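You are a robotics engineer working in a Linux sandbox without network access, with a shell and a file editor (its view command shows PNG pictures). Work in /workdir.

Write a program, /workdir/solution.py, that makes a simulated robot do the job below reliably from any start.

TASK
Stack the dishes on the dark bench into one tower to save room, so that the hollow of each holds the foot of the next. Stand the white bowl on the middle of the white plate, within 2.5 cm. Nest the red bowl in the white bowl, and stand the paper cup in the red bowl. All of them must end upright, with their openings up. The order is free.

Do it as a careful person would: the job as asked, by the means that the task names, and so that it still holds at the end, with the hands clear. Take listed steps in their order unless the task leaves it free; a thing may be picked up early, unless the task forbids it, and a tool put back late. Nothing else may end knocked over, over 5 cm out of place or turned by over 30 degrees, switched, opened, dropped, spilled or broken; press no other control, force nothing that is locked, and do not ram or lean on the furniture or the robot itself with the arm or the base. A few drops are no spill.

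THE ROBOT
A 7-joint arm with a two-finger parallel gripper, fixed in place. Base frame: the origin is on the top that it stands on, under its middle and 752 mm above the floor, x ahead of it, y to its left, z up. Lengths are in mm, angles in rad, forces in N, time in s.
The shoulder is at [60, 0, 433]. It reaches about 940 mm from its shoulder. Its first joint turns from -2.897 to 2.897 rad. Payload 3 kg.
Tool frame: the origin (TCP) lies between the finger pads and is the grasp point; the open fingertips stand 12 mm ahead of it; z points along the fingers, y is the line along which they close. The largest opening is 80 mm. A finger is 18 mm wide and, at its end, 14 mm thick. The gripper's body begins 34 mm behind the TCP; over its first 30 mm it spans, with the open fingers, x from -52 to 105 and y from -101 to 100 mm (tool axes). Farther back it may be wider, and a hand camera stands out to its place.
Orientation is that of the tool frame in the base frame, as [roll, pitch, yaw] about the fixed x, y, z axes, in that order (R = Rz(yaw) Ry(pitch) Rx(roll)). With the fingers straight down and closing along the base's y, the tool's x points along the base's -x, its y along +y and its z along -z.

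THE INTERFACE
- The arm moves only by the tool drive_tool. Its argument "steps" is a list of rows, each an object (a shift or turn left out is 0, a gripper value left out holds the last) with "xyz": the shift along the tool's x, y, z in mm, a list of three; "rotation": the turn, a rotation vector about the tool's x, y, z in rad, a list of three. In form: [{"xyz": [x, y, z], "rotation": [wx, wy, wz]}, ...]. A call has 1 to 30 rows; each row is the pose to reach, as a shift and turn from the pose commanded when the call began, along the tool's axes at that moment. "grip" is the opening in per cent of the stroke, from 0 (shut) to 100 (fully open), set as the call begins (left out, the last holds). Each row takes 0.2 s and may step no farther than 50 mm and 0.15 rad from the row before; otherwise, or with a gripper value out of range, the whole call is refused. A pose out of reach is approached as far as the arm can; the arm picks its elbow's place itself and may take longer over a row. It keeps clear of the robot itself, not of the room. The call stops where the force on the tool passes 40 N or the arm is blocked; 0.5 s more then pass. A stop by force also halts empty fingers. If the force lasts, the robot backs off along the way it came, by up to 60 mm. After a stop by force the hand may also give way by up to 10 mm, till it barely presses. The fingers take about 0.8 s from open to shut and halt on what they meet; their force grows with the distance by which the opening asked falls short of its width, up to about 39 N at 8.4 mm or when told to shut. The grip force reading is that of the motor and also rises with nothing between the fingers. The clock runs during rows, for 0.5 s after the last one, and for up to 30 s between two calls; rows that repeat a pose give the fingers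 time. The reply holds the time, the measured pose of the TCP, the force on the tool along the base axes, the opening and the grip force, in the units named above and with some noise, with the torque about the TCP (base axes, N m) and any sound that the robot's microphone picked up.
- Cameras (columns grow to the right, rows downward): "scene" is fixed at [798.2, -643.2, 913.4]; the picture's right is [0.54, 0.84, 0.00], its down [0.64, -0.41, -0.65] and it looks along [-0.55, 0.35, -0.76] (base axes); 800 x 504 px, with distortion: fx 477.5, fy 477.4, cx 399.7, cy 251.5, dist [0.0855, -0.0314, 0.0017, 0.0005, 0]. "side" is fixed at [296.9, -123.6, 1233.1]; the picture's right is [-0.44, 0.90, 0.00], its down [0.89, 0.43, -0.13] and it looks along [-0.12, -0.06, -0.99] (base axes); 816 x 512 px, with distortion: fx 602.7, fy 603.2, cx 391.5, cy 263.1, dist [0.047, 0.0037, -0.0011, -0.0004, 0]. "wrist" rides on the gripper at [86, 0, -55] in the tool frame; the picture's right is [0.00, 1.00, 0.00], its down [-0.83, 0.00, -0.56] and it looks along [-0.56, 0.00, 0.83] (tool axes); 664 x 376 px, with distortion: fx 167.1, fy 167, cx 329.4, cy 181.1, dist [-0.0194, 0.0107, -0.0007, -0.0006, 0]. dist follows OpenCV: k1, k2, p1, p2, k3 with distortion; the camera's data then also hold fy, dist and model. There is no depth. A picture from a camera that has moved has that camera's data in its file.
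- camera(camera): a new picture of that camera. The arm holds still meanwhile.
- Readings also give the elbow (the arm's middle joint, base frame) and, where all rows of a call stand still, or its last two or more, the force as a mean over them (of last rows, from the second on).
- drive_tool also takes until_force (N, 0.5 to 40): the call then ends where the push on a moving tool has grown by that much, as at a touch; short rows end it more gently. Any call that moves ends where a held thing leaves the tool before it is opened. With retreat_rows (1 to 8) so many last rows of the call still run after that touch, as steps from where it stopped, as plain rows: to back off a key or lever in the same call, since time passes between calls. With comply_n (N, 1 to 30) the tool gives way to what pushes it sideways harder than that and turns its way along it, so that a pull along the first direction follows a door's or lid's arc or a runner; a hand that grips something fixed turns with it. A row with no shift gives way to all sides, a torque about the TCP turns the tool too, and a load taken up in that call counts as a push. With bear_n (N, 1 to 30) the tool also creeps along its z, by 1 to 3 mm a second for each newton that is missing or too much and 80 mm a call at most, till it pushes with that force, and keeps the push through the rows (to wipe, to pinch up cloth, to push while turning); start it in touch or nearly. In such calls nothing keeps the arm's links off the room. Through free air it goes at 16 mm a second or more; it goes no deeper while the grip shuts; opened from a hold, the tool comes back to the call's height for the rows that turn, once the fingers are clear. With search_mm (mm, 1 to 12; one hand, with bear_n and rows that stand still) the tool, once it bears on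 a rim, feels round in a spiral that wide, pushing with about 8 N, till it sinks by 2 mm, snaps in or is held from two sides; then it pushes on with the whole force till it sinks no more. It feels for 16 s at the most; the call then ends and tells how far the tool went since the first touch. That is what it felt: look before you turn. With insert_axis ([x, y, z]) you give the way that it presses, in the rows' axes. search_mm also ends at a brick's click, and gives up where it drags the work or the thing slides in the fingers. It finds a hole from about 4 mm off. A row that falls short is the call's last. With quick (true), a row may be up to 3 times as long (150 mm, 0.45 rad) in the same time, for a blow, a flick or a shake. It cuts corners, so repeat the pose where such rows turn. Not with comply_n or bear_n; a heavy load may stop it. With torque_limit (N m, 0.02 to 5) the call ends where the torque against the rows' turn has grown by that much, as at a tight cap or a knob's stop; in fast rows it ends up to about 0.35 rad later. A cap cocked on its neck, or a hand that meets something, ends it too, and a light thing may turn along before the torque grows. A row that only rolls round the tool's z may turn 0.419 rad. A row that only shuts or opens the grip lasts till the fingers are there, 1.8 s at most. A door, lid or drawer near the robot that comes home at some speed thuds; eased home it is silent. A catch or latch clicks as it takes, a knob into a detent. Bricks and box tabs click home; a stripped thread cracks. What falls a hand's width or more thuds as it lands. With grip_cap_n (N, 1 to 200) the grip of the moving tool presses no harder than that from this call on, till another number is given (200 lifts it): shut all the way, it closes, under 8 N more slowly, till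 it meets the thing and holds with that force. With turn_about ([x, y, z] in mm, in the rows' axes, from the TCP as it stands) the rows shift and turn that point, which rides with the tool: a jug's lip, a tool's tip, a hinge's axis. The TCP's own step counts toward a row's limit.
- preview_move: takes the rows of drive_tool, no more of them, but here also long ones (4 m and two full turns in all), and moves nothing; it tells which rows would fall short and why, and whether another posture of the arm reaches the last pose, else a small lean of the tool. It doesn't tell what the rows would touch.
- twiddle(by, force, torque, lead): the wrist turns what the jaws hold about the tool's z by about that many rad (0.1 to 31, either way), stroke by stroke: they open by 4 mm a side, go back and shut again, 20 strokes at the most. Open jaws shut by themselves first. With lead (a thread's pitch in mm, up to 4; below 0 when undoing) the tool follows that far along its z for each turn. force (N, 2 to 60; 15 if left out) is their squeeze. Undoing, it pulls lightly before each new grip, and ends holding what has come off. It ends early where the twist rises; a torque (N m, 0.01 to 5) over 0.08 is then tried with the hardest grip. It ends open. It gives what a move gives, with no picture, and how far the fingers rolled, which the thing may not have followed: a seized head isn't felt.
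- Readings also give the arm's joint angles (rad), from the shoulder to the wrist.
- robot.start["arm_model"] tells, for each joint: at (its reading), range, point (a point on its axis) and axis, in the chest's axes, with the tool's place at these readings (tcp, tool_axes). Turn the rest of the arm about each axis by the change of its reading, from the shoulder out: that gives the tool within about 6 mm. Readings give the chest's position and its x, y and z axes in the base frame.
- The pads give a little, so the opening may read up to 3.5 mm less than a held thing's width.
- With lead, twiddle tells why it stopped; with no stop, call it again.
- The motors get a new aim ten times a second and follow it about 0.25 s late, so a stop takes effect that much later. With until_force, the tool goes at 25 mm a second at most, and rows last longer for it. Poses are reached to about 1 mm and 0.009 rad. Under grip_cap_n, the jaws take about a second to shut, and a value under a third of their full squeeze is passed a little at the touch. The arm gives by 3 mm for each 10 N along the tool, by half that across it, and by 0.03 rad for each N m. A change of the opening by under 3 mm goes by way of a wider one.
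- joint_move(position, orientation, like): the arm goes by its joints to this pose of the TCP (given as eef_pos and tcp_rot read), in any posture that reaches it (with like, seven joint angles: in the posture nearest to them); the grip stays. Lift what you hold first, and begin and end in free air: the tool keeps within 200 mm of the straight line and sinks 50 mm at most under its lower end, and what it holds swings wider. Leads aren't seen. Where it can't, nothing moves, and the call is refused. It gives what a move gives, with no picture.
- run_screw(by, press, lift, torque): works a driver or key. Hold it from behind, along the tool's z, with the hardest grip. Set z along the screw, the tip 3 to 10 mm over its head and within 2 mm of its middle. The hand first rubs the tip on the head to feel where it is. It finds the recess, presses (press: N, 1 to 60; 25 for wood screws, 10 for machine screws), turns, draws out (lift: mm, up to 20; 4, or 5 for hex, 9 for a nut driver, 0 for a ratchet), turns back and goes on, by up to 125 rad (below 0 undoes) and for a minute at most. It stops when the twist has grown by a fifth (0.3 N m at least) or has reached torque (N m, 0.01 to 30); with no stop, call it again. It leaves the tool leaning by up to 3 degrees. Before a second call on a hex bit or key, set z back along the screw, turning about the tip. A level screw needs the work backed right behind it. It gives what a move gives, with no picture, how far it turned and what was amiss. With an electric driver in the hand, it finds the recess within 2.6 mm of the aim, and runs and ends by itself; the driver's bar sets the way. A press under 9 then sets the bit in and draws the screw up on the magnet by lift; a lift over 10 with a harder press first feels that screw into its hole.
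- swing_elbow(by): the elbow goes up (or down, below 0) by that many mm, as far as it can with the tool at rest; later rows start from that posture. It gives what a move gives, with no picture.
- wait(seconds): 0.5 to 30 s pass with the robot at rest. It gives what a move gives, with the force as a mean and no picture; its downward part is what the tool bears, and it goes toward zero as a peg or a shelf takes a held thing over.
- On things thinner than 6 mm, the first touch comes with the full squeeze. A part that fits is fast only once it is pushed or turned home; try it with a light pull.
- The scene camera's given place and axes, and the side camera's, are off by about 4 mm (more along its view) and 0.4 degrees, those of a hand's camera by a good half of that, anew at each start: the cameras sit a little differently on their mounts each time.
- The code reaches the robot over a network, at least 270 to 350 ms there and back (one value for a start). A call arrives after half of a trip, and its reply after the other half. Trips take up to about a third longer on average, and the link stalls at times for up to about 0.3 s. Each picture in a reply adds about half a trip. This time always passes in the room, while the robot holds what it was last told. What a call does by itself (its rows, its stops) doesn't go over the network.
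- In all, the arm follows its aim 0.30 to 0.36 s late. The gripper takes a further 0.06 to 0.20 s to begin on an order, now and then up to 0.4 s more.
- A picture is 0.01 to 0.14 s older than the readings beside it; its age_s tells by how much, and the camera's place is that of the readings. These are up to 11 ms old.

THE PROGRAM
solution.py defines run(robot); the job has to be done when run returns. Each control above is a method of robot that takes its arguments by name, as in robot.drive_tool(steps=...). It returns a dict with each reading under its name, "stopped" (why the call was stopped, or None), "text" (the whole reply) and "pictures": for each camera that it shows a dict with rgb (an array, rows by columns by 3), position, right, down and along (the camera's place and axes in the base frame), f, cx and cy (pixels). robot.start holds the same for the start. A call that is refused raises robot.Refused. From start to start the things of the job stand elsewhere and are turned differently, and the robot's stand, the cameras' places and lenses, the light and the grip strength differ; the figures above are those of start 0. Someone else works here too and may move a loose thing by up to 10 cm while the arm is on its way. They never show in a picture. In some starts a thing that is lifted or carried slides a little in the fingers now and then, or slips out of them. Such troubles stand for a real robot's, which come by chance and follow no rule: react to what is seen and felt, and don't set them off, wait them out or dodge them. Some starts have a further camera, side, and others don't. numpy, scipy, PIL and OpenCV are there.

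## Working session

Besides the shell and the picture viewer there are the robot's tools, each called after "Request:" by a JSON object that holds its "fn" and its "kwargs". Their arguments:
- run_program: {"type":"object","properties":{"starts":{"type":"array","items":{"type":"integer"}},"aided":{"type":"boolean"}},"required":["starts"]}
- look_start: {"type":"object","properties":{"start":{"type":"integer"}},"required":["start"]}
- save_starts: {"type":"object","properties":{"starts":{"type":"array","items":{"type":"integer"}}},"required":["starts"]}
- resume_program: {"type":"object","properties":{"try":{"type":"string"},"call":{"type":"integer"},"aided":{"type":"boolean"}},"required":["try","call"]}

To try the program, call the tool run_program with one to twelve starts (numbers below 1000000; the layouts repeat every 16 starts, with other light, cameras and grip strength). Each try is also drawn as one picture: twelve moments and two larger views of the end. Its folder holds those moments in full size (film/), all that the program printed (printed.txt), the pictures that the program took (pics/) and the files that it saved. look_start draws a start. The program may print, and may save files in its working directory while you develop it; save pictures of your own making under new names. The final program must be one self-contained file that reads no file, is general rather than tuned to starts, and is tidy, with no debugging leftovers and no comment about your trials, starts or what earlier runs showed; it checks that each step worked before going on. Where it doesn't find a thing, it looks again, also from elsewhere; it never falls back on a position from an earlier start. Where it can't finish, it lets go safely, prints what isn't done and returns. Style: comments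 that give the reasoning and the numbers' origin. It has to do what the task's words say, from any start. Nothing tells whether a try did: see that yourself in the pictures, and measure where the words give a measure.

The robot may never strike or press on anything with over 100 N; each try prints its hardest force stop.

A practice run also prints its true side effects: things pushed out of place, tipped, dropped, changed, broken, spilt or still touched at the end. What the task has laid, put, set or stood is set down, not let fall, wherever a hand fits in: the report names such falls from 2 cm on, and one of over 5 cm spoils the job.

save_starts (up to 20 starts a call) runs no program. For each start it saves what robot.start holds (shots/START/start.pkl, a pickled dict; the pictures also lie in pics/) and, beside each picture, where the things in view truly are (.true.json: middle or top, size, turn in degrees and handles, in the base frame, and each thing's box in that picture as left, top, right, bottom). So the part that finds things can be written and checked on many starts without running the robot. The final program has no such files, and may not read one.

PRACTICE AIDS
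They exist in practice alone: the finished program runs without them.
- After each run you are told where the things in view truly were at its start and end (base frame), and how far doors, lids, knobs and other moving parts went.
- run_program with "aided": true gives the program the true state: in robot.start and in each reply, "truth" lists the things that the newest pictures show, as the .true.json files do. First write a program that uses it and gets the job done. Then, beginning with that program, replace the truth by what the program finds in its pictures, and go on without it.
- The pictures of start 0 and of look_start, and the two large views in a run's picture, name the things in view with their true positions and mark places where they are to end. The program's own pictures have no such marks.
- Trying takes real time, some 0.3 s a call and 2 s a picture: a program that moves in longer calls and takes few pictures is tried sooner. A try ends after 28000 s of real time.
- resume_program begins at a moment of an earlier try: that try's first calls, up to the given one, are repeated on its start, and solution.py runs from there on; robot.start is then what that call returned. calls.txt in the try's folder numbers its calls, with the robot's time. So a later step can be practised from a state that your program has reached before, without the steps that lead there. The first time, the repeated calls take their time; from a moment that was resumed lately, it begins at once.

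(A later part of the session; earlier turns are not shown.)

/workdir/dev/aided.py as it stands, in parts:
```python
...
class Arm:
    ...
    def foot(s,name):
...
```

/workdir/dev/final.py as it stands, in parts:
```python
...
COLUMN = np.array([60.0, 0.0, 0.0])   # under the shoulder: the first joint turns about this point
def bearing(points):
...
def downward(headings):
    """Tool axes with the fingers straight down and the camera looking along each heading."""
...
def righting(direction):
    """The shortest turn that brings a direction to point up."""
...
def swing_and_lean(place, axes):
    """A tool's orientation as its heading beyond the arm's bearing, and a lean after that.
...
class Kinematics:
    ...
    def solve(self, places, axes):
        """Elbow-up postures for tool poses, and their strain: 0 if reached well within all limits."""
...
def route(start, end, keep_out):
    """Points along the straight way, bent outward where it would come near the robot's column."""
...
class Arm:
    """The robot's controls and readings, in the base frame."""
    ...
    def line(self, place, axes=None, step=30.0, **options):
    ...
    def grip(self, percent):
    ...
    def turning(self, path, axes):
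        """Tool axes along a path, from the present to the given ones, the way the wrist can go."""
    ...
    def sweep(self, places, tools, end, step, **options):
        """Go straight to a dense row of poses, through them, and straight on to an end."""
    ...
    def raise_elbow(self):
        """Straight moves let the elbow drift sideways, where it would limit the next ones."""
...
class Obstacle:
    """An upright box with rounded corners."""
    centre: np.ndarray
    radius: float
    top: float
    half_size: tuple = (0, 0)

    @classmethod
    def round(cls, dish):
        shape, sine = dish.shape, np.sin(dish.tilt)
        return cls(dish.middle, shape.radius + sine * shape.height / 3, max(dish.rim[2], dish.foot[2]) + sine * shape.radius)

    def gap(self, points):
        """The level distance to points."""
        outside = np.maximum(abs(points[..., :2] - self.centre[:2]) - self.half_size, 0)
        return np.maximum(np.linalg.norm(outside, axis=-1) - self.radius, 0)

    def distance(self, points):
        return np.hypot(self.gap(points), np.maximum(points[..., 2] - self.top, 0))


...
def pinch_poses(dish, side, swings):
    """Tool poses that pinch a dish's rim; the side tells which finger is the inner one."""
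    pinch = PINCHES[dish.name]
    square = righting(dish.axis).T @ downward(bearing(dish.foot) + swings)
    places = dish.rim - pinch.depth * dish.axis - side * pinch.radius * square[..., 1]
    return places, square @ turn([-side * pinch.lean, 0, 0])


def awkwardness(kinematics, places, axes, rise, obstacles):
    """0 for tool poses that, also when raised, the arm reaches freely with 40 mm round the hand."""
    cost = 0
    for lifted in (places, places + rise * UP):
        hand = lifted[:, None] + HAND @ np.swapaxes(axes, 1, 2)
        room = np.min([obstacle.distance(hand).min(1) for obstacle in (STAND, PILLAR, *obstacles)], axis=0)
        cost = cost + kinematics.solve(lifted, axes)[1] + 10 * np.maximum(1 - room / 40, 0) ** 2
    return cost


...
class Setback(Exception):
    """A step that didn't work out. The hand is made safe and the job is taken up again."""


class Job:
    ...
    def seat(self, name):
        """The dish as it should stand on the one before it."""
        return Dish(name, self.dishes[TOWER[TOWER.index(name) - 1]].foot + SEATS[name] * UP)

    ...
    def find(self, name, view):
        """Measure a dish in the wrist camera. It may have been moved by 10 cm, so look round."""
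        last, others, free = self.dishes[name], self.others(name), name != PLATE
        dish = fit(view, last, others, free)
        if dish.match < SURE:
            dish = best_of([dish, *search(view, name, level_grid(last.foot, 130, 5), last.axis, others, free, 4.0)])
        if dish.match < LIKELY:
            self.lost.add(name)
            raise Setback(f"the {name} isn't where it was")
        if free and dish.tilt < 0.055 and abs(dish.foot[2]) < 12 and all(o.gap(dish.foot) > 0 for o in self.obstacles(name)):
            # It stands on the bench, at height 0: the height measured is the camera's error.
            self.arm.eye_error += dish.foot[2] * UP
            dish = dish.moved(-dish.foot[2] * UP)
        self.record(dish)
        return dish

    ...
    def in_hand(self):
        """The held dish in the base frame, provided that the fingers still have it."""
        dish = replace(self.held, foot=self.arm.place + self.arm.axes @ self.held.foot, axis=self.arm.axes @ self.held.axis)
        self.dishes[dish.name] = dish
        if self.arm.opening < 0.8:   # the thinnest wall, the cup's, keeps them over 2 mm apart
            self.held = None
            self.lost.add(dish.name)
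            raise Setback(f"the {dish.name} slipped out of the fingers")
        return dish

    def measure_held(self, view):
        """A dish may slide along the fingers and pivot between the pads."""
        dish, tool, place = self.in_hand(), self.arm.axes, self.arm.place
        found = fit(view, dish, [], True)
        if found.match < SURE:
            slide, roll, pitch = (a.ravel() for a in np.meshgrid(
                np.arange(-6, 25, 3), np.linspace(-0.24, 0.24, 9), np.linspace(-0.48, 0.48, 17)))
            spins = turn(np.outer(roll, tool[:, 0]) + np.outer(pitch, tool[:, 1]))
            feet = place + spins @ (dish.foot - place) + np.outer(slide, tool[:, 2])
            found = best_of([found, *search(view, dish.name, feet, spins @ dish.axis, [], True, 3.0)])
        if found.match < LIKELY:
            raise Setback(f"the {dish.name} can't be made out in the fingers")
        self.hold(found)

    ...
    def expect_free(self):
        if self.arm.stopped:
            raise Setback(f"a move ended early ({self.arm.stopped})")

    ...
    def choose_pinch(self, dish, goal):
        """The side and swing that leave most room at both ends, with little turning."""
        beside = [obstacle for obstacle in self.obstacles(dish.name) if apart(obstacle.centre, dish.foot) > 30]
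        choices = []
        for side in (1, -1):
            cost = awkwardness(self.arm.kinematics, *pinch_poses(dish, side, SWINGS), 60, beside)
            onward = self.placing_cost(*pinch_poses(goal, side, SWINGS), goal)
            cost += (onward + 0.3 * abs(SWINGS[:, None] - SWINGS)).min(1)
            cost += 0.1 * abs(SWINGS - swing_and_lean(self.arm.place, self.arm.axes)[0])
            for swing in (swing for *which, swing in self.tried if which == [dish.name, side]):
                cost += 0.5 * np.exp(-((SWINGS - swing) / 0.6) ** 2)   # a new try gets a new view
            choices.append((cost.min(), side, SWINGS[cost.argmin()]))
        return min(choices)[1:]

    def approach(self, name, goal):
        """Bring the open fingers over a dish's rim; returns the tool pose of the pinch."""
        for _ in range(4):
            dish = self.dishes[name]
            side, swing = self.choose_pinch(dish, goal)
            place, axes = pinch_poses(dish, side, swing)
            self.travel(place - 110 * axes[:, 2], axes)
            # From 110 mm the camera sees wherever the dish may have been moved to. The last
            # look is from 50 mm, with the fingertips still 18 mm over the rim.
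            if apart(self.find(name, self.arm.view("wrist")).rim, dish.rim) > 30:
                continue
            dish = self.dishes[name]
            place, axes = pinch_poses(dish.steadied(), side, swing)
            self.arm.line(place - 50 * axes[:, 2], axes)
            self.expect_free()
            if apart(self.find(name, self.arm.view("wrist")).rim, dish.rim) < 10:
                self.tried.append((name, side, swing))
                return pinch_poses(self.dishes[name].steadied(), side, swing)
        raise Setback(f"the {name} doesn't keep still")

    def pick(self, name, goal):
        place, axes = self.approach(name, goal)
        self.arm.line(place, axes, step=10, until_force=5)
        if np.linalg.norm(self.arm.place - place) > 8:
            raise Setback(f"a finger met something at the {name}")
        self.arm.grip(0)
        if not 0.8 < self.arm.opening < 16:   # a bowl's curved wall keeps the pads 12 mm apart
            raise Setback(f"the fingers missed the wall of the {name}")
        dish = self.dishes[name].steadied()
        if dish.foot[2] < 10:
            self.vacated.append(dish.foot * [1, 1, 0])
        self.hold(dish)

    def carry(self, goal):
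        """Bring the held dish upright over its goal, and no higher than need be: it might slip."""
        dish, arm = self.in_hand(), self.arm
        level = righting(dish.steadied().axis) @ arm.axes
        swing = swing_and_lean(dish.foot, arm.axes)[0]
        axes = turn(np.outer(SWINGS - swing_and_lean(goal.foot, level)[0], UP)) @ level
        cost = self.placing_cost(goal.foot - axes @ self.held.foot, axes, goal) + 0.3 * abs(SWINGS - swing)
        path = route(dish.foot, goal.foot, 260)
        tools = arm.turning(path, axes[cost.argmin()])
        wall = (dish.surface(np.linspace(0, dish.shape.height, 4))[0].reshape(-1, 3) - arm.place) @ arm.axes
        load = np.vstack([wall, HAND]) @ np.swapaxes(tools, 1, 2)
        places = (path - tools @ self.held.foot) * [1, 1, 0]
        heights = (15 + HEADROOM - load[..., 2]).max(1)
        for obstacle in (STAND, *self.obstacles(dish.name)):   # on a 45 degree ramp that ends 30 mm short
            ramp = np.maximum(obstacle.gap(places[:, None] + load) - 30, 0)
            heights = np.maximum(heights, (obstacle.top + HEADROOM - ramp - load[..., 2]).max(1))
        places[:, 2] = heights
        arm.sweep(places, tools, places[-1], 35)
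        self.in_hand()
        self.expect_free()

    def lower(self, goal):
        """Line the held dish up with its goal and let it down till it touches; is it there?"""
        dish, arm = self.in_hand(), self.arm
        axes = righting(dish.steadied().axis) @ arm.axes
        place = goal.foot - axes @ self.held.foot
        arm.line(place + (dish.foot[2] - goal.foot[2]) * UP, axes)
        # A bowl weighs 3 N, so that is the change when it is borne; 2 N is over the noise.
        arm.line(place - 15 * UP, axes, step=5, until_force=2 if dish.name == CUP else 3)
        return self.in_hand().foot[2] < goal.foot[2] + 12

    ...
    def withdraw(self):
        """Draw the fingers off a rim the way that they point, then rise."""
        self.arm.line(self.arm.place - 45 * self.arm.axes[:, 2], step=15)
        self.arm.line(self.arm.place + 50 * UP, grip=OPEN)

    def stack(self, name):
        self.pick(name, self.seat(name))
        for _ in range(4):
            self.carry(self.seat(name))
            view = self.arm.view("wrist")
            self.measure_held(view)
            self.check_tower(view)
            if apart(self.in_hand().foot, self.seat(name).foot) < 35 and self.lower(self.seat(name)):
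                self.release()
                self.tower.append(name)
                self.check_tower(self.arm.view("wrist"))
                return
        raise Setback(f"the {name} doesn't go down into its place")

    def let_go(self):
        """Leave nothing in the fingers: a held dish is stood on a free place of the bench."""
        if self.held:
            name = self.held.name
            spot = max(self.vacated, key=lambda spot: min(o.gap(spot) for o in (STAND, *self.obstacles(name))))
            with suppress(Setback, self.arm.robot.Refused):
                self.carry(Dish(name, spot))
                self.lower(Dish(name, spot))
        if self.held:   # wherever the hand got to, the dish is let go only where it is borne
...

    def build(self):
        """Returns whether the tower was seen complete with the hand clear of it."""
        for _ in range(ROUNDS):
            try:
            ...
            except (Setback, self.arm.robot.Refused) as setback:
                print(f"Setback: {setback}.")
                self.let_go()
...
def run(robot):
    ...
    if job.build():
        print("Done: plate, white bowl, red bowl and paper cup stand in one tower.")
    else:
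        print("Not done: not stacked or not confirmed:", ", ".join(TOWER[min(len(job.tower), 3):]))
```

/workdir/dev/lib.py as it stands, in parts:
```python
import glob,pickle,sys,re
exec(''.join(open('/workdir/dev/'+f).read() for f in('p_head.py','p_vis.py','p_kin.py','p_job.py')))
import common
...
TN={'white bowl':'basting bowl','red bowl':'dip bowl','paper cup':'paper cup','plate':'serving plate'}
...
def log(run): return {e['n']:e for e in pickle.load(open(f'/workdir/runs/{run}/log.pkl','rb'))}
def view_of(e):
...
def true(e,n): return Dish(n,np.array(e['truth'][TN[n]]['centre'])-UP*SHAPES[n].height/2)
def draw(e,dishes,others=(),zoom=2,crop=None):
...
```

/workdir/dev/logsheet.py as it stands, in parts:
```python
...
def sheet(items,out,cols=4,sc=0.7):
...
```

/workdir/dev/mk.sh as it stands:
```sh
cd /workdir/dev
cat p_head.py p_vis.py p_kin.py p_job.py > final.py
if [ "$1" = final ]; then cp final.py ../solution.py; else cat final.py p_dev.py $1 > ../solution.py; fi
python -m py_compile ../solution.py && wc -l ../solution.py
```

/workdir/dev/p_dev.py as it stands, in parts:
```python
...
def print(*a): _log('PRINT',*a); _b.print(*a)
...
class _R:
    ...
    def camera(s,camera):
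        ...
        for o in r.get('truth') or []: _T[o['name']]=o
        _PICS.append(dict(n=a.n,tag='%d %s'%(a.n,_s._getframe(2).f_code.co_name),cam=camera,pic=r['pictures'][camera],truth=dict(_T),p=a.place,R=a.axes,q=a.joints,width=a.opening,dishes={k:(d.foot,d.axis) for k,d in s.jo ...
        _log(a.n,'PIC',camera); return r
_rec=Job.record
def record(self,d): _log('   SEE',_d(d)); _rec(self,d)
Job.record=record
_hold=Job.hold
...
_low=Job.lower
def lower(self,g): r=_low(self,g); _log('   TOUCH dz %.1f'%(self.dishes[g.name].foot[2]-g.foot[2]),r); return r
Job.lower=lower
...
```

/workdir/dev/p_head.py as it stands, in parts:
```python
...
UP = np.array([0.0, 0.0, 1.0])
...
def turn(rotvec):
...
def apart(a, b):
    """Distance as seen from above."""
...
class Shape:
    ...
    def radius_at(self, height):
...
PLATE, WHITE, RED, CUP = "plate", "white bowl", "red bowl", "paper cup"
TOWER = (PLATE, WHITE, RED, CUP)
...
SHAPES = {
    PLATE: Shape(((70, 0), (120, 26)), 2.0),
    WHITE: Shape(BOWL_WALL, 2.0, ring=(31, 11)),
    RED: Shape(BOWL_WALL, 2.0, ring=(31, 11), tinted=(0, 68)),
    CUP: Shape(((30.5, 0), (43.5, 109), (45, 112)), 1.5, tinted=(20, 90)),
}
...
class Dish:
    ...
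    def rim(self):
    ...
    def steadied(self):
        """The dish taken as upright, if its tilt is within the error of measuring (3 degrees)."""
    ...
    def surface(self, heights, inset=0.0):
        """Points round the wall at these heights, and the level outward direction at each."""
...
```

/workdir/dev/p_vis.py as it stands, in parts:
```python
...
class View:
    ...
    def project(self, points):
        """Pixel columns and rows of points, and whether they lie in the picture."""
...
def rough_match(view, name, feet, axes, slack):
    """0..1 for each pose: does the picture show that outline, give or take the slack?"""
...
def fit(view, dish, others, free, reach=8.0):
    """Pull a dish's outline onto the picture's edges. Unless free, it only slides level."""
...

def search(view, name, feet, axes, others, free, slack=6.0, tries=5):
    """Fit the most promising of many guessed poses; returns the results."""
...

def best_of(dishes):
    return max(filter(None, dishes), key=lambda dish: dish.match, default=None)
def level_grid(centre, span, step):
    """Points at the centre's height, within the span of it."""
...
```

View /workdir/runs/014_start47/film.png

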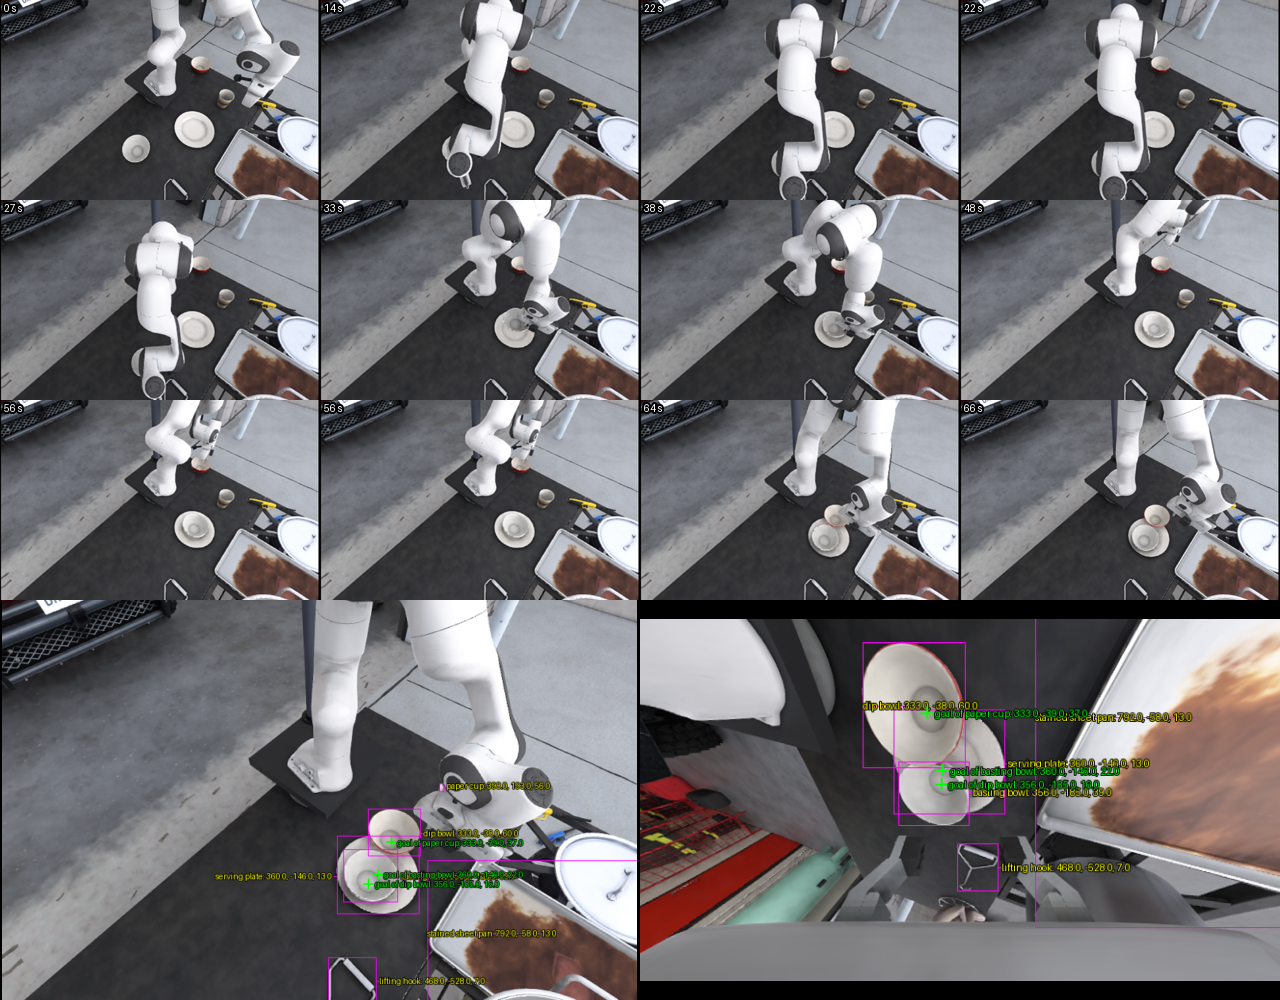

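```bash
cd /workdir/dev && cp p_job.py old_job.py && cp p_vis.py old_vis.py && python - <<'E'
s=open('p_vis.py').read()
a=s.index('def search('); b=s.index('def best_of(')
s=s[:a]+'''def guesses(view, name, feet, axes, slack, count=5):
    """Of many poses, the few most promising ones that differ from each other."""
    axes = np.broadcast_to(axes, feet.shape)
    rims = feet + axes * SHAPES[name].height
    in_picture = view.project(rims)[2]
    feet, axes, rims = feet[in_picture], axes[in_picture], rims[in_picture]
    if not len(feet):
        return []
    scores = rough_match(view, name, feet, axes, slack)
    found = []
    while len(found) < count and scores.max() > 0.1:
        best = scores.argmax()
        found.append(Dish(name, feet[best], axes[best]))
        alike = np.linalg.norm(feet - feet[best], axis=1) + np.linalg.norm(rims - rims[best], axis=1) < 5 * slack
        scores[alike] = 0
    return found


'''+s[b:]
s+='''

def fallen_poses(dish):
    """Feet and axes of a dish that came down near its last place, also on others and leaning."""
    leans = [lean * np.array([np.cos(angle), np.sin(angle), 0]) for lean, count in ((0, 1), (0.25, 6), (0.5, 12))
             for angle in np.arange(count) * 2 * np.pi / count]
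    feet = np.vstack([level_grid(dish.foot * [1, 1, 0] + height * UP, 150, 7) for height in (5, 30)])
    return feet.repeat(len(leans), 0), np.tile(turn(leans) @ UP, (len(feet), 1))
'''
open('p_vis.py','w').write(s)
E
cat > p_job.py <<'E'


# ---------------------------------------------------------------------------- planning

SWINGS = np.arange(-1.8, 3.41, 0.2)   # the last joint's range, less a margin
# Corners of the gripper's body and of its camera, in the tool frame.
HAND = np.array([(x, y, z) for x in (-32, 32) for y in (-101, -50, 0, 50, 101) for z in (-34, -95)]
                + [(x, y, z) for x in (-52, 70, 105) for y in (-25, 25) for z in (-34, -80)], float)


@dataclass(frozen=True)
class Obstacle:
    """An upright box with rounded corners."""
    centre: np.ndarray
    radius: float
    top: float
    half_size: tuple = (0, 0)

    @classmethod
    def round(cls, dish):
        shape, sine = dish.shape, np.sin(dish.tilt)
        return cls(dish.middle, shape.radius + sine * shape.height / 3, max(dish.rim[2], dish.foot[2]) + sine * shape.radius)

    def gap(self, points):
        """The level distance to points."""
        outside = np.maximum(abs(points[..., :2] - self.centre[:2]) - self.half_size, 0)
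        return np.maximum(np.linalg.norm(outside, axis=-1) - self.radius, 0)

    def distance(self, points):
        return np.hypot(self.gap(points), np.maximum(points[..., 2] - self.top, 0))


# The robot's own stand, with the arm's column and the camera post on it, sized from the pictures.
STAND = Obstacle(np.array([-22.5, 40]), 0, 100, (172.5, 170))
FIXTURES = (STAND, Obstacle(COLUMN, 85, np.inf), Obstacle(np.array([-160, 165]), 40, np.inf))


def seat_height(name, under):
    """The height of a dish's foot on another: on its floor or, bowl in bowl, on its wall."""
    return under.foot[2] + (5.0 if under.name == PLATE else 8.0 if name == CUP else 25.0)


def pinch_poses(dish, side, swings, under=None):
    """Tool poses that pinch a dish's rim; the side tells which finger is the inner one.

    The fingers lean like the wall, and go as deep as their pads still lie flat on it. In a
    nest they go less deep: their tips, 15 mm further down, must stay over the lower rim.
    """
    shape = dish.shape
    depth, lean = (20.0, 0.13) if dish.name == CUP else (18.0, 0.3)
    square = righting(dish.axis).T @ downward(bearing(dish.foot) + swings)
    out = -side * square[..., 1]
    if under:
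        depth = np.clip((dish.rim + shape.radius * out - under.rim)[..., 2:] - 15, 8, depth)
    places = dish.rim - depth * dish.axis + (shape.radius_at(shape.height - depth) - 0.7) * out
    return places, square @ turn([-side * lean, 0, 0])


def awkwardness(kinematics, places, axes, rise, obstacles):
    """0 for tool poses that, also when raised, the arm reaches freely with 40 mm round the hand."""
    cost = 0
    for lifted in (places, places + rise * UP):
        hand = lifted[:, None] + HAND @ np.swapaxes(axes, 1, 2)
        room = np.min([hand[..., 2], *(obstacle.distance(hand) for obstacle in (*FIXTURES, *obstacles))], axis=(0, 2))
        cost = cost + kinematics.solve(lifted, axes)[1] + 10 * np.maximum(1 - room / 40, 0) ** 2
    return cost


# ---------------------------------------------------------------------------- keeping track

SURE = 0.75      # a match that nothing else in the room comes up to
LIKELY = 0.5     # enough for a dish close to the wrist camera, near where it is expected
FAINT = 0.35     # enough where it was stood: white on white, much of an outline doesn't show
UPRIGHT = 0.14   # 8 degrees; the tilt of a half-hidden dish is only measured to about 6


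class Setback(Exception):
    """A step that didn't work out. The hand is made safe and the job is taken up again."""


class Bench:
    """What is known about the dishes."""

    def __init__(self):
        self.dishes = {}          # where each dish was last seen
        self.lost = set(TOWER)    # those that have to be searched for
        self.tower = [PLATE]      # those that were seen to stand right, from the bottom up

    def others(self, *names):
        return [dish for name, dish in self.dishes.items() if name not in names and name not in self.lost]

    def obstacles(self, *names):
        return [Obstacle.round(dish) for dish in self.others(*names)]

    def under(self, dish):
        """The dish that this one rests on, if its foot (25 mm round its middle) is over one."""
        lower = [other for other in self.others(dish.name)
                 if (other.name == PLATE or other.foot[2] < dish.foot[2] - 2)
                 and apart(other.foot, dish.foot) < other.shape.radius + 25]
        return max(lower, key=lambda other: other.foot[2], default=None)

    def seat(self, name):
        """The dish as it should stand on the one before it."""
        under = self.dishes[TOWER[TOWER.index(name) - 1]]
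        return Dish(name, np.append(under.foot[:2], seat_height(name, under)))

    def seated(self, name):
        """Half of the task's 25 mm is allowed for the white bowl; the rest is for measuring.

        Nested bowls share their axis, so the red one also tells that the white one is still there.
        """
        dish, seat = self.dishes[name], self.seat(name)
        centred = apart(dish.foot, self.dishes[PLATE].foot) < {WHITE: 12.5, RED: 18, CUP: 25}[name]
        return centred and np.linalg.norm(dish.foot - seat.foot) < 18 and dish.tilt < UPRIGHT

    def record(self, dish):
        if dish.name == PLATE and PLATE in self.dishes:   # the tower goes with its plate
            for name in self.tower[1:]:
                self.dishes[name] = self.dishes[name].moved(dish.foot - self.dishes[PLATE].foot)
        self.dishes[dish.name] = dish
        self.lost.discard(dish.name)

    def refine(self, view, guess):
        """Fit a guess. On another dish it is taken as standing upright, unless it plainly leans."""
        name, others, under = guess.name, self.others(guess.name), self.under(guess)
        dish = fit(view, guess, others, free=name != PLATE)
        if not -15 < dish.foot[2] < 80:   # under the bench, or higher than the other dishes could hold it
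            dish = replace(guess, match=0.0)
        if not under:
            return dish
        upright = fit(view, Dish(name, np.append(guess.foot[:2], seat_height(name, under))), others, free=False)
        return dish if dish.match > upright.match + (0.1 if dish.tilt > UPRIGHT else 0.3) else upright

    def measure(self, view, name):
        """A dish in the wrist camera: at its last place, or moved by 10 cm, or fallen near it."""
        last = self.dishes[name]
        dish = self.refine(view, last)
        if dish.match < (LIKELY if name in self.tower[1:] else SURE):
            moved = guesses(view, name, level_grid(last.foot, 130, 5), last.axis, 4.0)
            dish = best_of([dish, *(self.refine(view, guess) for guess in moved)])
        if dish.match < (FAINT if name in self.tower else SURE) and name != PLATE:
            fallen = guesses(view, name, *fallen_poses(last), 5.0)
            dish = best_of([dish, *(self.refine(view, guess) for guess in fallen)])
        return dish

    def find(self, view, name):
        dish = self.measure(view, name)
        stayed = name in self.tower[1:] and apart(dish.foot, self.dishes[name].foot) < 10
        if dish.match < (FAINT if stayed else LIKELY):
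            self.lost.add(name)
            raise Setback(f"the {name} isn't where it was")
        self.record(dish)
        return dish

    def check_tower(self, view):
        """Measure the tower, and strike off what doesn't stand right with all that is on it."""
        self.find(view, PLATE)
        for level, name in list(enumerate(self.tower))[1:]:
            if name == WHITE and RED in self.tower:   # it is covered
                continue
            try:
                self.find(view, name)
                if not self.seated(name):
                    raise Setback(f"the {name} doesn't stand right")
            except Setback:
                del self.tower[level:]
                raise

    def search(self, views, name):
        """The best match on the whole bench, as far as the arm reaches."""
        feet = level_grid(COLUMN, 1020, 8)
        feet = feet[(STAND.gap(feet) > 0) & (abs(bearing(feet)) < 2.2)]
        best = None
        for view in sorted(views, key=lambda view: view.on_hand != (name in self.dishes)):
            if view.on_hand and name in self.dishes:
                best = best_of([best, self.measure(view, name)])
            if not best or best.match < 0.85:
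                found = [fit(view, guess, self.others(name), False, 9.0) for guess in guesses(view, name, feet, UP, 6.0)]
                best = best_of([best, *found])
        return best


# ---------------------------------------------------------------------------- the job

OPEN, AJAR = 60, 30   # per cent; ajar, the inner finger is free and the outer one not far out
CRUISE = 210.0        # at this height the empty hand passes 50 mm over the whole tower
HEADROOM = 35.0       # under a carried dish, which may sag by 20 mm in the fingers
LOOKOUTS = (-1.0, 0.0, 1.0)   # bearings from which the arm hides different things
ROUNDS = 24           # three moves would do; the rest is for setbacks


class Job:
    def __init__(self, robot):
        self.arm, self.bench = Arm(robot), Bench()
        self.held = None      # the dish in the fingers, in the tool frame
        self.stood = set()    # the dishes that the hand has set down on the tower
        self.vacated = []     # places on the bench from which a dish was lifted
        self.tried = []       # (name, side, swing) of the approaches so far

    # -- looking

    def survey(self):
        """Search for the lost dishes, from new places while one is missing; are all found?"""
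        bench, best = self.bench, {}
        lookouts = sorted(LOOKOUTS, key=lambda lookout: abs(lookout - bearing(self.arm.place)))
        for lookout in (None, *lookouts):
            if not bench.lost:
                break
            if lookout is not None:   # at 450 mm the hand is over the tallest thing about, the pot
                self.travel(COLUMN + [380 * np.cos(lookout), 380 * np.sin(lookout), 450], downward(lookout))
            views = [self.arm.view(camera) for camera in self.arm.cameras]
            for name in sorted(bench.lost, key=TOWER.index):
                best[name] = best_of([best.get(name), bench.search(views, name)])
                if best[name] and best[name].match >= SURE:
                    bench.record(best[name])
        for name in sorted(bench.lost, key=TOWER.index):
            if best[name] and best[name].match >= LIKELY:   # it gets a close look before it is touched
                bench.record(best[name])
        return not bench.lost

    def inspect(self, name):
        """Measure a dish from close by."""
        dish = self.bench.find(self.arm.view("wrist"), name)
        if dish.tilt < 0.055 and abs(dish.foot[2]) < 12 and not self.bench.under(dish):
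            # It stands on the bench, at height 0: the height measured is the camera's error.
            self.arm.eye_error += dish.foot[2] * UP
            dish = dish.moved(-dish.foot[2] * UP)
            self.bench.record(dish)
        return dish

    # -- the dish in the fingers

    def hold(self, dish):
        self.held = replace(dish, foot=(dish.foot - self.arm.place) @ self.arm.axes, axis=dish.axis @ self.arm.axes)
        self.bench.dishes[dish.name] = dish

    def in_hand(self):
        """The held dish in the base frame, provided that the fingers still have it."""
        dish = replace(self.held, foot=self.arm.place + self.arm.axes @ self.held.foot, axis=self.arm.axes @ self.held.axis)
        self.bench.dishes[dish.name] = dish
        if self.arm.opening < 0.8:   # the thinnest wall, the cup's, keeps them over 2 mm apart
            self.held = None
            self.bench.dishes[dish.name] = Dish(dish.name, dish.foot * [1, 1, 0])
            self.bench.lost.add(dish.name)
            raise Setback(f"the {dish.name} slipped out of the fingers")
        return dish

    def measure_held(self, view):
        """A dish may slide along the fingers and pivot between the pads."""
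        dish, tool, place = self.in_hand(), self.arm.axes, self.arm.place
        found = fit(view, dish, [], True)
        if found.match < SURE:
            angles = np.linspace(-0.54, 0.54, 19)
            slide, roll, pitch = (a.ravel() for a in np.meshgrid(np.arange(-6, 19, 3), angles, angles))
            spins = turn(np.outer(roll, tool[:, 0]) + np.outer(pitch, tool[:, 1]))
            feet = place + spins @ (dish.foot - place) + np.outer(slide, tool[:, 2])
            slid = guesses(view, dish.name, feet, spins @ dish.axis, 3.0)
            found = best_of([found, *(fit(view, guess, [], True, 4.5) for guess in slid)])
        if found.match < LIKELY:
            raise Setback(f"the {dish.name} can't be made out in the fingers")
        self.hold(found)

    # -- moves

    def expect_free(self):
        if self.arm.stopped:
            raise Setback(f"a move ended early ({self.arm.stopped})")

    def travel(self, place, axes):
        """Move the empty hand, 350 mm wide of the robot's column: up early and down late."""
        start = self.arm.place
        path = route(start, place, 350)
        ramps = np.minimum(start[2] + apart(path, start), place[2] + apart(path, place))
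        path[:, 2] = np.clip(ramps, CRUISE, max(CRUISE, start[2], place[2]))
        self.arm.sweep(path, self.arm.turning(path, axes), place, 42, grip=OPEN)
        self.expect_free()
        self.arm.raise_elbow()

    def choose_pinch(self, dish, goal):
        """The side and swing that leave most room at both ends, with little turning."""
        kinematics, obstacles = self.arm.kinematics, self.bench.obstacles(dish.name)
        choices = []
        for side in (1, -1):
            places, axes = pinch_poses(dish.steadied(), side, SWINGS, self.bench.under(dish))
            cost = awkwardness(kinematics, places, axes, 60, obstacles)
            cost -= 0.05 * places[:, 2]   # a leaning dish has most room under its high side
            onward = awkwardness(kinematics, *pinch_poses(goal, side, SWINGS), 80, obstacles)
            cost += (onward + 0.3 * abs(SWINGS[:, None] - SWINGS)).min(1)
            cost += 0.1 * abs(SWINGS - swing_and_lean(self.arm.place, self.arm.axes)[0])
            for swing in (swing for *which, swing in self.tried if which == [dish.name, side]):
                cost += 0.5 * np.exp(-((SWINGS - swing) / 0.6) ** 2)   # a new try gets a new view
            choices.append((cost.min(), side, SWINGS[cost.argmin()]))
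        return min(choices)[1:]

    def approach(self, name, goal):
        """Bring the open fingers over a dish's rim; returns the tool pose of the pinch."""
        def pose(dish):
            return pinch_poses(dish.steadied(), side, swing, self.bench.under(dish))

        for _ in range(4):
            expected = self.bench.dishes[name]
            side, swing = self.choose_pinch(expected, goal)
            self.tried.append((name, side, swing))
            place, axes = pose(expected)
            self.travel(place - 110 * axes[:, 2], axes)
            # From 110 mm the camera sees wherever the dish may have been moved to. The last
            # look is from 50 mm, with the fingertips still 18 mm over the rim.
            dish = self.inspect(name)
            if np.linalg.norm(dish.rim - expected.rim) > 30 or abs(dish.tilt - expected.tilt) > UPRIGHT:
                continue
            place, axes = pose(dish)
            self.arm.line(place - 50 * axes[:, 2], axes)
            self.expect_free()
            if np.linalg.norm(self.inspect(name).rim - dish.rim) < 10:
                return pose(self.bench.dishes[name])
        raise Setback(f"the {name} doesn't keep still")

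    def pinch(self, name, place, axes):
        self.stood.discard(name)
        self.arm.line(place, axes, step=10, until_force=5)
        if np.linalg.norm(self.arm.place - place) > 8:
            raise Setback(f"a finger met something at the {name}")
        self.arm.grip(0)
        if not 0.8 < self.arm.opening < 16:   # a bowl's curved wall keeps the pads 12 mm apart
            self.arm.grip(OPEN)
            raise Setback(f"the fingers missed the wall of the {name}")
        dish = self.bench.dishes[name].steadied()
        if not self.bench.under(dish):
            self.vacated.append(dish.foot * [1, 1, 0])
        self.hold(dish)

    def carry(self, goal):
        """Bring the held dish upright over its goal, and no higher than need be: it might slip."""
        dish, arm = self.in_hand(), self.arm
        obstacles = self.bench.obstacles(dish.name)
        level = righting(dish.steadied().axis) @ arm.axes
        swing = swing_and_lean(dish.foot, arm.axes)[0]
        axes = turn(np.outer(SWINGS - swing_and_lean(goal.foot, level)[0], UP)) @ level
        cost = awkwardness(arm.kinematics, goal.foot - axes @ self.held.foot, axes, 80, obstacles)
        path = route(dish.foot, goal.foot, 260)
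        tools = arm.turning(path, axes[np.argmin(cost + 0.3 * abs(SWINGS - swing))])
        wall = (dish.surface(np.linspace(0, dish.shape.height, 4))[0].reshape(-1, 3) - arm.place) @ arm.axes
        load = np.vstack([wall, HAND]) @ np.swapaxes(tools, 1, 2)
        places = (path - tools @ self.held.foot) * [1, 1, 0]
        heights = (10 + HEADROOM - load[..., 2]).max(1)
        for obstacle in (STAND, *obstacles):   # on a 45 degree ramp that ends 30 mm short
            ramp = np.maximum(obstacle.gap(places[:, None] + load) - 30, 0)
            heights = np.maximum(heights, (obstacle.top + HEADROOM - ramp - load[..., 2]).max(1))
        places[:, 2] = heights
        arm.sweep(places, tools, places[-1], 35)
        self.in_hand()
        self.expect_free()

    def lower(self, goal):
        """Line the held dish up with its goal and let it down till it touches; is it there?"""
        dish, arm = self.in_hand(), self.arm
        axes = righting(dish.steadied().axis) @ arm.axes
        place = goal.foot - axes @ self.held.foot
        arm.line(place + (dish.foot[2] - goal.foot[2]) * UP, axes)
        # A stop takes 0.3 s, so the last stretch goes at 10 mm/s. 2 N is just over the noise.
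        arm.line(place + 18 * UP, axes, step=5, until_force=3)
        if not arm.stopped:
            arm.line(place - 15 * UP, axes, step=2, until_force=2)
        # The outer finger meets the white rim when the red bowl has about 10 mm to go.
        return self.in_hand().foot[2] < goal.foot[2] + 16

    def release(self):
        self.held = None
        self.arm.grip(AJAR)
        self.withdraw()

    def withdraw(self):
        """Draw the fingers off a rim the way that they point, then rise."""
        self.arm.line(self.arm.place - 45 * self.arm.axes[:, 2], step=15)
        self.arm.line(self.arm.place + 50 * UP, grip=OPEN)

    # -- steps

    def stack(self, name):
        bench = self.bench
        place, axes = self.approach(name, bench.seat(name))
        if name in self.stood and bench.seated(name):   # seen from nearer, it is right after all
            bench.tower.append(name)
            return self.withdraw()
        self.pinch(name, place, axes)
        for _ in range(4):
            self.carry(bench.seat(name))
            view = self.arm.view("wrist")
            self.measure_held(view)
            bench.check_tower(view)
            if apart(self.in_hand().foot, bench.seat(name).foot) < 35 and self.lower(bench.seat(name)):
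                self.release()
                self.stood.add(name)
                bench.record(bench.seat(name))
                bench.tower.append(name)
                return bench.check_tower(self.arm.view("wrist"))
        raise Setback(f"the {name} doesn't go down into its place")

    def free_place(self, name):
        """The dish standing on the roomiest of the places that the bench is known to have."""
        obstacles = (STAND, *self.bench.obstacles(name))
        return Dish(name, max(self.vacated, key=lambda spot: min(obstacle.gap(spot) for obstacle in obstacles)))

    def let_go(self):
        """Leave nothing in the fingers: a held dish is stood on a free place of the bench."""
        if self.held:
            goal = self.free_place(self.held.name)
            with suppress(Setback, self.arm.robot.Refused):
                self.carry(goal)
                with suppress(Setback):
                    self.measure_held(self.arm.view("wrist"))
                if self.held and self.lower(goal):
                    return self.release()
        if self.held:   # wherever the hand got to, the dish is let go only where it is borne
            self.arm.line(self.arm.place - (self.bench.dishes[self.held.name].foot[2] + 15) * UP, step=2, until_force=2)
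            self.bench.lost.add(self.held.name)
        if self.arm.opening < 16:
            self.release()
        elif self.arm.place[2] < CRUISE - 50:
            self.withdraw()

    def advance(self):
        """Stack the next dish, after clearing away what lies out of turn on it or on the tower."""
        bench = self.bench
        name = TOWER[len(bench.tower)]
        in_the_way = [dish for dish in bench.others(name, *bench.tower) if bench.under(dish)]
        if not in_the_way or not self.vacated:
            return self.stack(name)
        top = max(in_the_way, key=lambda dish: dish.foot[2]).name
        self.pinch(top, *self.approach(top, self.free_place(top)))
        self.let_go()

    def build(self):
        """Returns whether the tower was seen complete with the hand clear of it."""
        for _ in range(ROUNDS):
            try:
                if not self.survey():
                    print("Nowhere to be seen:", ", ".join(sorted(self.bench.lost)))
                    return False
                if len(self.bench.tower) == len(TOWER):
                    self.arm.line(self.arm.place + 50 * UP)
                    self.bench.check_tower(self.arm.view("wrist"))
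                    return True
                self.advance()
            except (Setback, self.arm.robot.Refused) as setback:
                print(f"Setback: {setback}.")
                self.let_go()
        return False


def run(robot):
    job = Job(robot)
    if job.build():
        print("Done: plate, white bowl, red bowl and paper cup stand in one tower.")
    else:
        print("Not done: not stacked or not confirmed:", ", ".join(TOWER[min(len(job.bench.tower), 3):]))
E
python - <<'E'
s=open('/workdir/dev/p_dev.py').read()
s=s.replace("s.job.dishes.items()","s.job.bench.dishes.items()").replace("s.job.tower","s.job.bench.tower").replace("s.job.lost","s.job.bench.lost")
s=s.replace("_rec=Job.record","_rec=Bench.record").replace("Job.record=record","Bench.record=record").replace("self.dishes[g.name]","self.bench.dishes[g.name]")
open('/workdir/dev/p_dev.py','w').write(s)
E
sh mk.sh
cat > t3.py <<'E'
from lib import *
import time
rng=np.random.default_rng(0)
def one(run):
    res=[]; L=log(run)
    for n,e in L.items():
        if e['cam']!='wrist' or any(TN[k] not in e['truth'] for k in TOWER): continue
        if e['tag'].split()[1] not in('stack','build'): continue
        T={k:true(e,k) for k in TOWER}
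        held=e['held'] and e['held'][0]
        tw=[PLATE]
        for k in TOWER[1:]:
            if k!=held and apart(T[k].foot,T[PLATE].foot)<12 and 0<T[k].foot[2]<45 and e['truth'][TN[k]]['tilt']<3: tw.append(k)
            else: break
        if len(tw)<2 or tw!=e['tower']: continue
        v=view_of(e); b=Bench(); b.lost=set(); b.tower=list(tw)
        b.dishes={k:Dish(k,*e['dishes'][k]) for k in TOWER}
        for k in tw[1:]: b.dishes[k]=b.seat(k).moved(rng.normal(0,2,3)*[1,1,0])
        if held:
            d=Dish(held,e['p']+e['R']@e['held'][1],e['R']@e['held'][2]); b.dishes[held]=best_of([fit(v,d,[],True),fit(v,T[held],[],True)])
        t=time.process_time()
        try: b.check_tower(v); msg=''
        except Setback as s: msg=str(s)
        t=time.process_time()-t
        sh=b.dishes[PLATE].foot-T[PLATE].foot
        for k in tw[1:]:
            if k==WHITE and RED in tw: continue
            d=b.dishes[k]; res.append((k,len(tw),bool(held),run,n,msg,d.match,apart(d.foot-sh,T[k].foot),np.degrees(d.tilt),t))
    return res
if __name__=='__main__':
    from multiprocessing import Pool
    cv2.setNumThreads(1)
    with Pool(2) as p: R=sum(p.map(one,[d.split('/')[-1] for a in sys.argv[1:] for d in sorted(glob.glob('/workdir/runs/'+a))]),[])
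    for key in sorted({r[:3] for r in R}):
        A=np.array([r[6:] for r in R if r[:3]==key]); print(key,len(A),end='')
        for j,nm in enumerate('match err tilt time'.split()): print('  ',nm,np.percentile(A[:,j],[0,10,50,90,100]).round(2),end='')
        print()
    for r in R:
        if r[5] or r[6]<0.5 or r[7]>6 or r[8]>0: print(r)
E
python t3.py '008_*' '009_*'
```

```text
1083 ../solution.py
('paper cup', 4, False) 30   match [0.   0.   0.68 0.79 0.83]   err [ 0.27  0.8   2.37  7.27 10.87]   tilt [0. 0. 0. 0. 0.]   time [0.15 0.16 0.29 1.25 3.79]
('red bowl', 3, False) 15   match [0.75 0.77 0.85 0.88 0.91]   err [0.26 1.17 2.17 3.87 4.3 ]   tilt [0. 0. 0. 0. 0.]   time [0.17 0.18 0.18 0.2  0.4 ]
('red bowl', 3, True) 15   match [0.59 0.72 0.8  0.87 0.89]   err [0.44 0.64 1.99 3.   3.43]   tilt [0. 0. 0. 0. 0.]   time [0.15 0.15 0.16 0.16 0.17]
('red bowl', 4, False) 30   match [0.   0.5  0.62 0.85 0.9 ]   err [ 1.22  1.79  5.   11.89 34.93]   tilt [ 0.    0.    0.    9.08 35.42]   time [0.15 0.16 0.29 1.25 3.79]
('white bowl', 2, False) 22   match [0.52 0.6  0.73 0.79 0.79]   err [0.06 0.57 1.56 2.58 4.63]   tilt [0.   0.   0.   0.   1.73]   time [0.18 0.19 0.19 0.45 1.03]
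('white bowl', 2, True) 20   match [0.55 0.57 0.65 0.74 0.77]   err [0.57 0.88 1.31 1.88 3.49]   tilt [0. 0. 0. 0. 0.]   time [0.17 0.17 0.17 0.42 0.44]
('red bowl', 4, False, '008_start32', 47, "the red bowl doesn't stand right", np.float64(0.7808442814248147), np.float64(9.216912687662717), np.float64(8.479088503919465), 0.1560994160000001)
('paper cup', 4, False, '008_start32', 47, "the red bowl doesn't stand right", 0.0, np.float64(10.869336305610943), np.float64(0.0), 0.1560994160000001)
('red bowl', 4, False, '008_start32', 49, "the paper cup doesn't stand right", np.float64(0.8496800509631068), np.float64(10.299651864658491), np.float64(7.716247128560415), 0.2779475709999999)
('paper cup', 4, False, '008_start32', 49, "the paper cup doesn't stand right", np.float64(0.7519558931269239), np.float64(7.048338606156063), np.float64(0.0), 0.2779475709999999)
('white bowl', 2, False, '008_start33', 18, '', np.float64(0.7936989250737132), np.float64(1.6469110099993451), np.float64(1.7347400509716377), 0.19201182800000005)
('red bowl', 4, False, '008_start33', 49, '', np.float64(0.4872870815040841), np.float64(1.7993527558912175), np.float64(0.0), 0.9780204600000002)
('red bowl', 4, False, '008_start34', 45, '', np.float64(0.8886445381300717), np.float64(3.801675389168879), np.float64(4.695444054074081), 0.29432493000000004)
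('red bowl', 4, False, '008_start34', 47, '', np.float64(0.9014499617210605), np.float64(5.7049197130848865), np.float64(6.044989302475672), 0.2819778450000001)
('red bowl', 4, False, '009_start35', 46, "the red bowl isn't where it was", 0.0, np.float64(3.332176649132544), np.float64(0.0), 3.6616652729999997)
('paper cup', 4, False, '009_start35', 46, "the red bowl isn't where it was", 0.0, np.float64(3.712483242847307), np.float64(0.0), 3.6616652729999997)
('red bowl', 4, False, '009_start35', 48, "the red bowl doesn't stand right", np.float64(0.8069314051360853), np.float64(27.600707102276527), np.float64(27.522203440832165), 3.7907844819999994)
('paper cup', 4, False, '009_start35', 48, "the red bowl doesn't stand right", 0.0, np.float64(10.103751057694739), np.float64(0.0), 3.7907844819999994)
('red bowl', 4, False, '009_start36', 50, '', np.float64(0.6164456964089045), np.float64(5.160803469837828), np.float64(4.644955272437818), 0.28755471499999885)
('red bowl', 4, False, '009_start38', 50, "the red bowl doesn't stand right", np.float64(0.5497629090679452), np.float64(13.459712077895862), np.float64(8.52243611054434), 0.15135142699999982)
('paper cup', 4, False, '009_start38', 50, "the red bowl doesn't stand right", 0.0, np.float64(7.173472768911728), np.float64(0.0), 0.15135142699999982)
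('red bowl', 4, False, '009_start38', 52, "the red bowl doesn't stand right", np.float64(0.823187738617454), np.float64(11.055088798123563), np.float64(8.02377714438256), 0.15270606599999947)
('paper cup', 4, False, '009_start38', 52, "the red bowl doesn't stand right", 0.0, np.float64(8.103604652997294), np.float64(0.0), 0.15270606599999947)
('red bowl', 4, False, '009_start39', 171, '', np.float64(0.4347234817259792), np.float64(4.401615728509351), np.float64(0.0), 0.957360285)
('red bowl', 4, False, '009_start41', 46, "the red bowl doesn't stand right", np.float64(0.6187256496446704), np.float64(34.93400496517363), np.float64(35.424751527438524), 3.759393929)
('paper cup', 4, False, '009_start41', 46, "the red bowl doesn't stand right", 0.0, np.float64(5.518875519222593), np.float64(0.0), 3.759393929)
('red bowl', 4, False, '009_start41', 48, '', np.float64(0.7112407269091071), np.float64(4.720278425129635), np.float64(5.688310710208412), 0.2729552390000016)
('red bowl', 4, False, '009_start43', 78, '', np.float64(0.7623970586445683), np.float64(7.437465209960519), np.float64(4.965807949045338), 0.30256317500000307)
('red bowl', 4, False, '009_start43', 80, "the paper cup doesn't stand right", np.float64(0.5975755736493428), np.float64(11.164701913773227), np.float64(5.849282528660642), 0.9727154279999972)
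('paper cup', 4, False, '009_start43', 80, "the paper cup doesn't stand right", np.float64(0.6525749347946219), np.float64(3.6755514254694126), np.float64(0.0), 0.9727154279999972)
('red bowl', 4, False, '009_start47', 222, "the red bowl doesn't stand right", np.float64(0.6424174386671871), np.float64(11.719516295525317), np.float64(9.779083400088089), 0.153390967)
('paper cup', 4, False, '009_start47', 222, "the red bowl doesn't stand right", 0.0, np.float64(4.756448410906183), np.float64(0.0), 0.153390967)
('red bowl', 4, False, '009_start47', 224, "the red bowl doesn't stand right", np.float64(0.8575896976269421), np.float64(11.287344399324049), np.float64(9.007760568465923), 0.16172926099999785)
('paper cup', 4, False, '009_start47', 224, "the red bowl doesn't stand right", 0.0, np.float64(2.498675857214032), np.float64(0.0), 0.16172926099999785)
```

```bash
cd /workdir/dev && cat > /tmp/b.py <<'E'
import sys; sys.path.insert(0,'/workdir/dev')
from lib import *
ims=[]
for run,n in (('008_start32',47),('008_start32',49),('009_start35',46),('009_start35',48),('009_start38',52),('009_start47',224)):
    e=log(run)[n]; T={k:true(e,k) for k in TOWER}; v=view_of(e)
    pl=fit(v,T[PLATE],[T[o] for o in TOWER[1:]],False); sh=pl.foot-T[PLATE].foot
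    T={o:d.moved(sh) for o,d in T.items()}; oth=[T[o] for o in TOWER if o!=RED]
    a=fit(v,T[RED],oth,False); b=fit(v,a,oth,True)
    print(run,n,[e['truth'][TN[k]]['tilt'] for k in TOWER],[T[k].foot.round().tolist() for k in TOWER],a.match,b.match,np.degrees(b.tilt))
    ims.append((draw(e,[T[RED],b],oth,zoom=3,crop=T[RED].rim),f'{run} {n}'))
sheet(ims,'/workdir/dev/s.png',cols=3,sc=0.9)
E
python /tmp/b.py
```

```text
008_start32 47 [0, 0, 0, 0] [[100.0, -318.0, 0.0], [100.0, -319.0, 5.0], [102.0, -323.0, 30.0], [97.0, -324.0, 38.0]] 0.4638964732185926 0.6374286951008593 5.469129800256214
008_start32 49 [0, 0, 0, 0] [[100.0, -319.0, 0.0], [100.0, -320.0, 5.0], [102.0, -324.0, 30.0], [97.0, -325.0, 38.0]] 0.2936745090217456 0.7026013315084895 8.344802382959362
009_start35 46 [0, 0, 0, 0] [[328.0, -196.0, 0.0], [329.0, -194.0, 5.0], [329.0, -191.0, 30.0], [329.0, -191.0, 38.0]] 0.49417439950169934 0.4372038982420786 3.4786287395008815
009_start35 48 [0, 0, 0, 0] [[328.0, -197.0, 0.0], [329.0, -195.0, 5.0], [329.0, -192.0, 30.0], [329.0, -192.0, 38.0]] 0.6117904090987681 0.0 2.1635549827273914
009_start38 52 [0, 0, 0, 0] [[509.0, 103.0, 0.0], [508.0, 103.0, 5.0], [506.0, 102.0, 30.0], [503.0, 105.0, 38.0]] 0.3861903477271776 0.7925811132825488 4.991776067513336
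009_start47 224 [0, 0, 0, 0] [[353.0, -120.0, 0.0], [353.0, -119.0, 5.0], [351.0, -116.0, 30.0], [351.0, -121.0, 38.0]] 0.5045723728366209 0.8135951107233999 8.468551388200288
```

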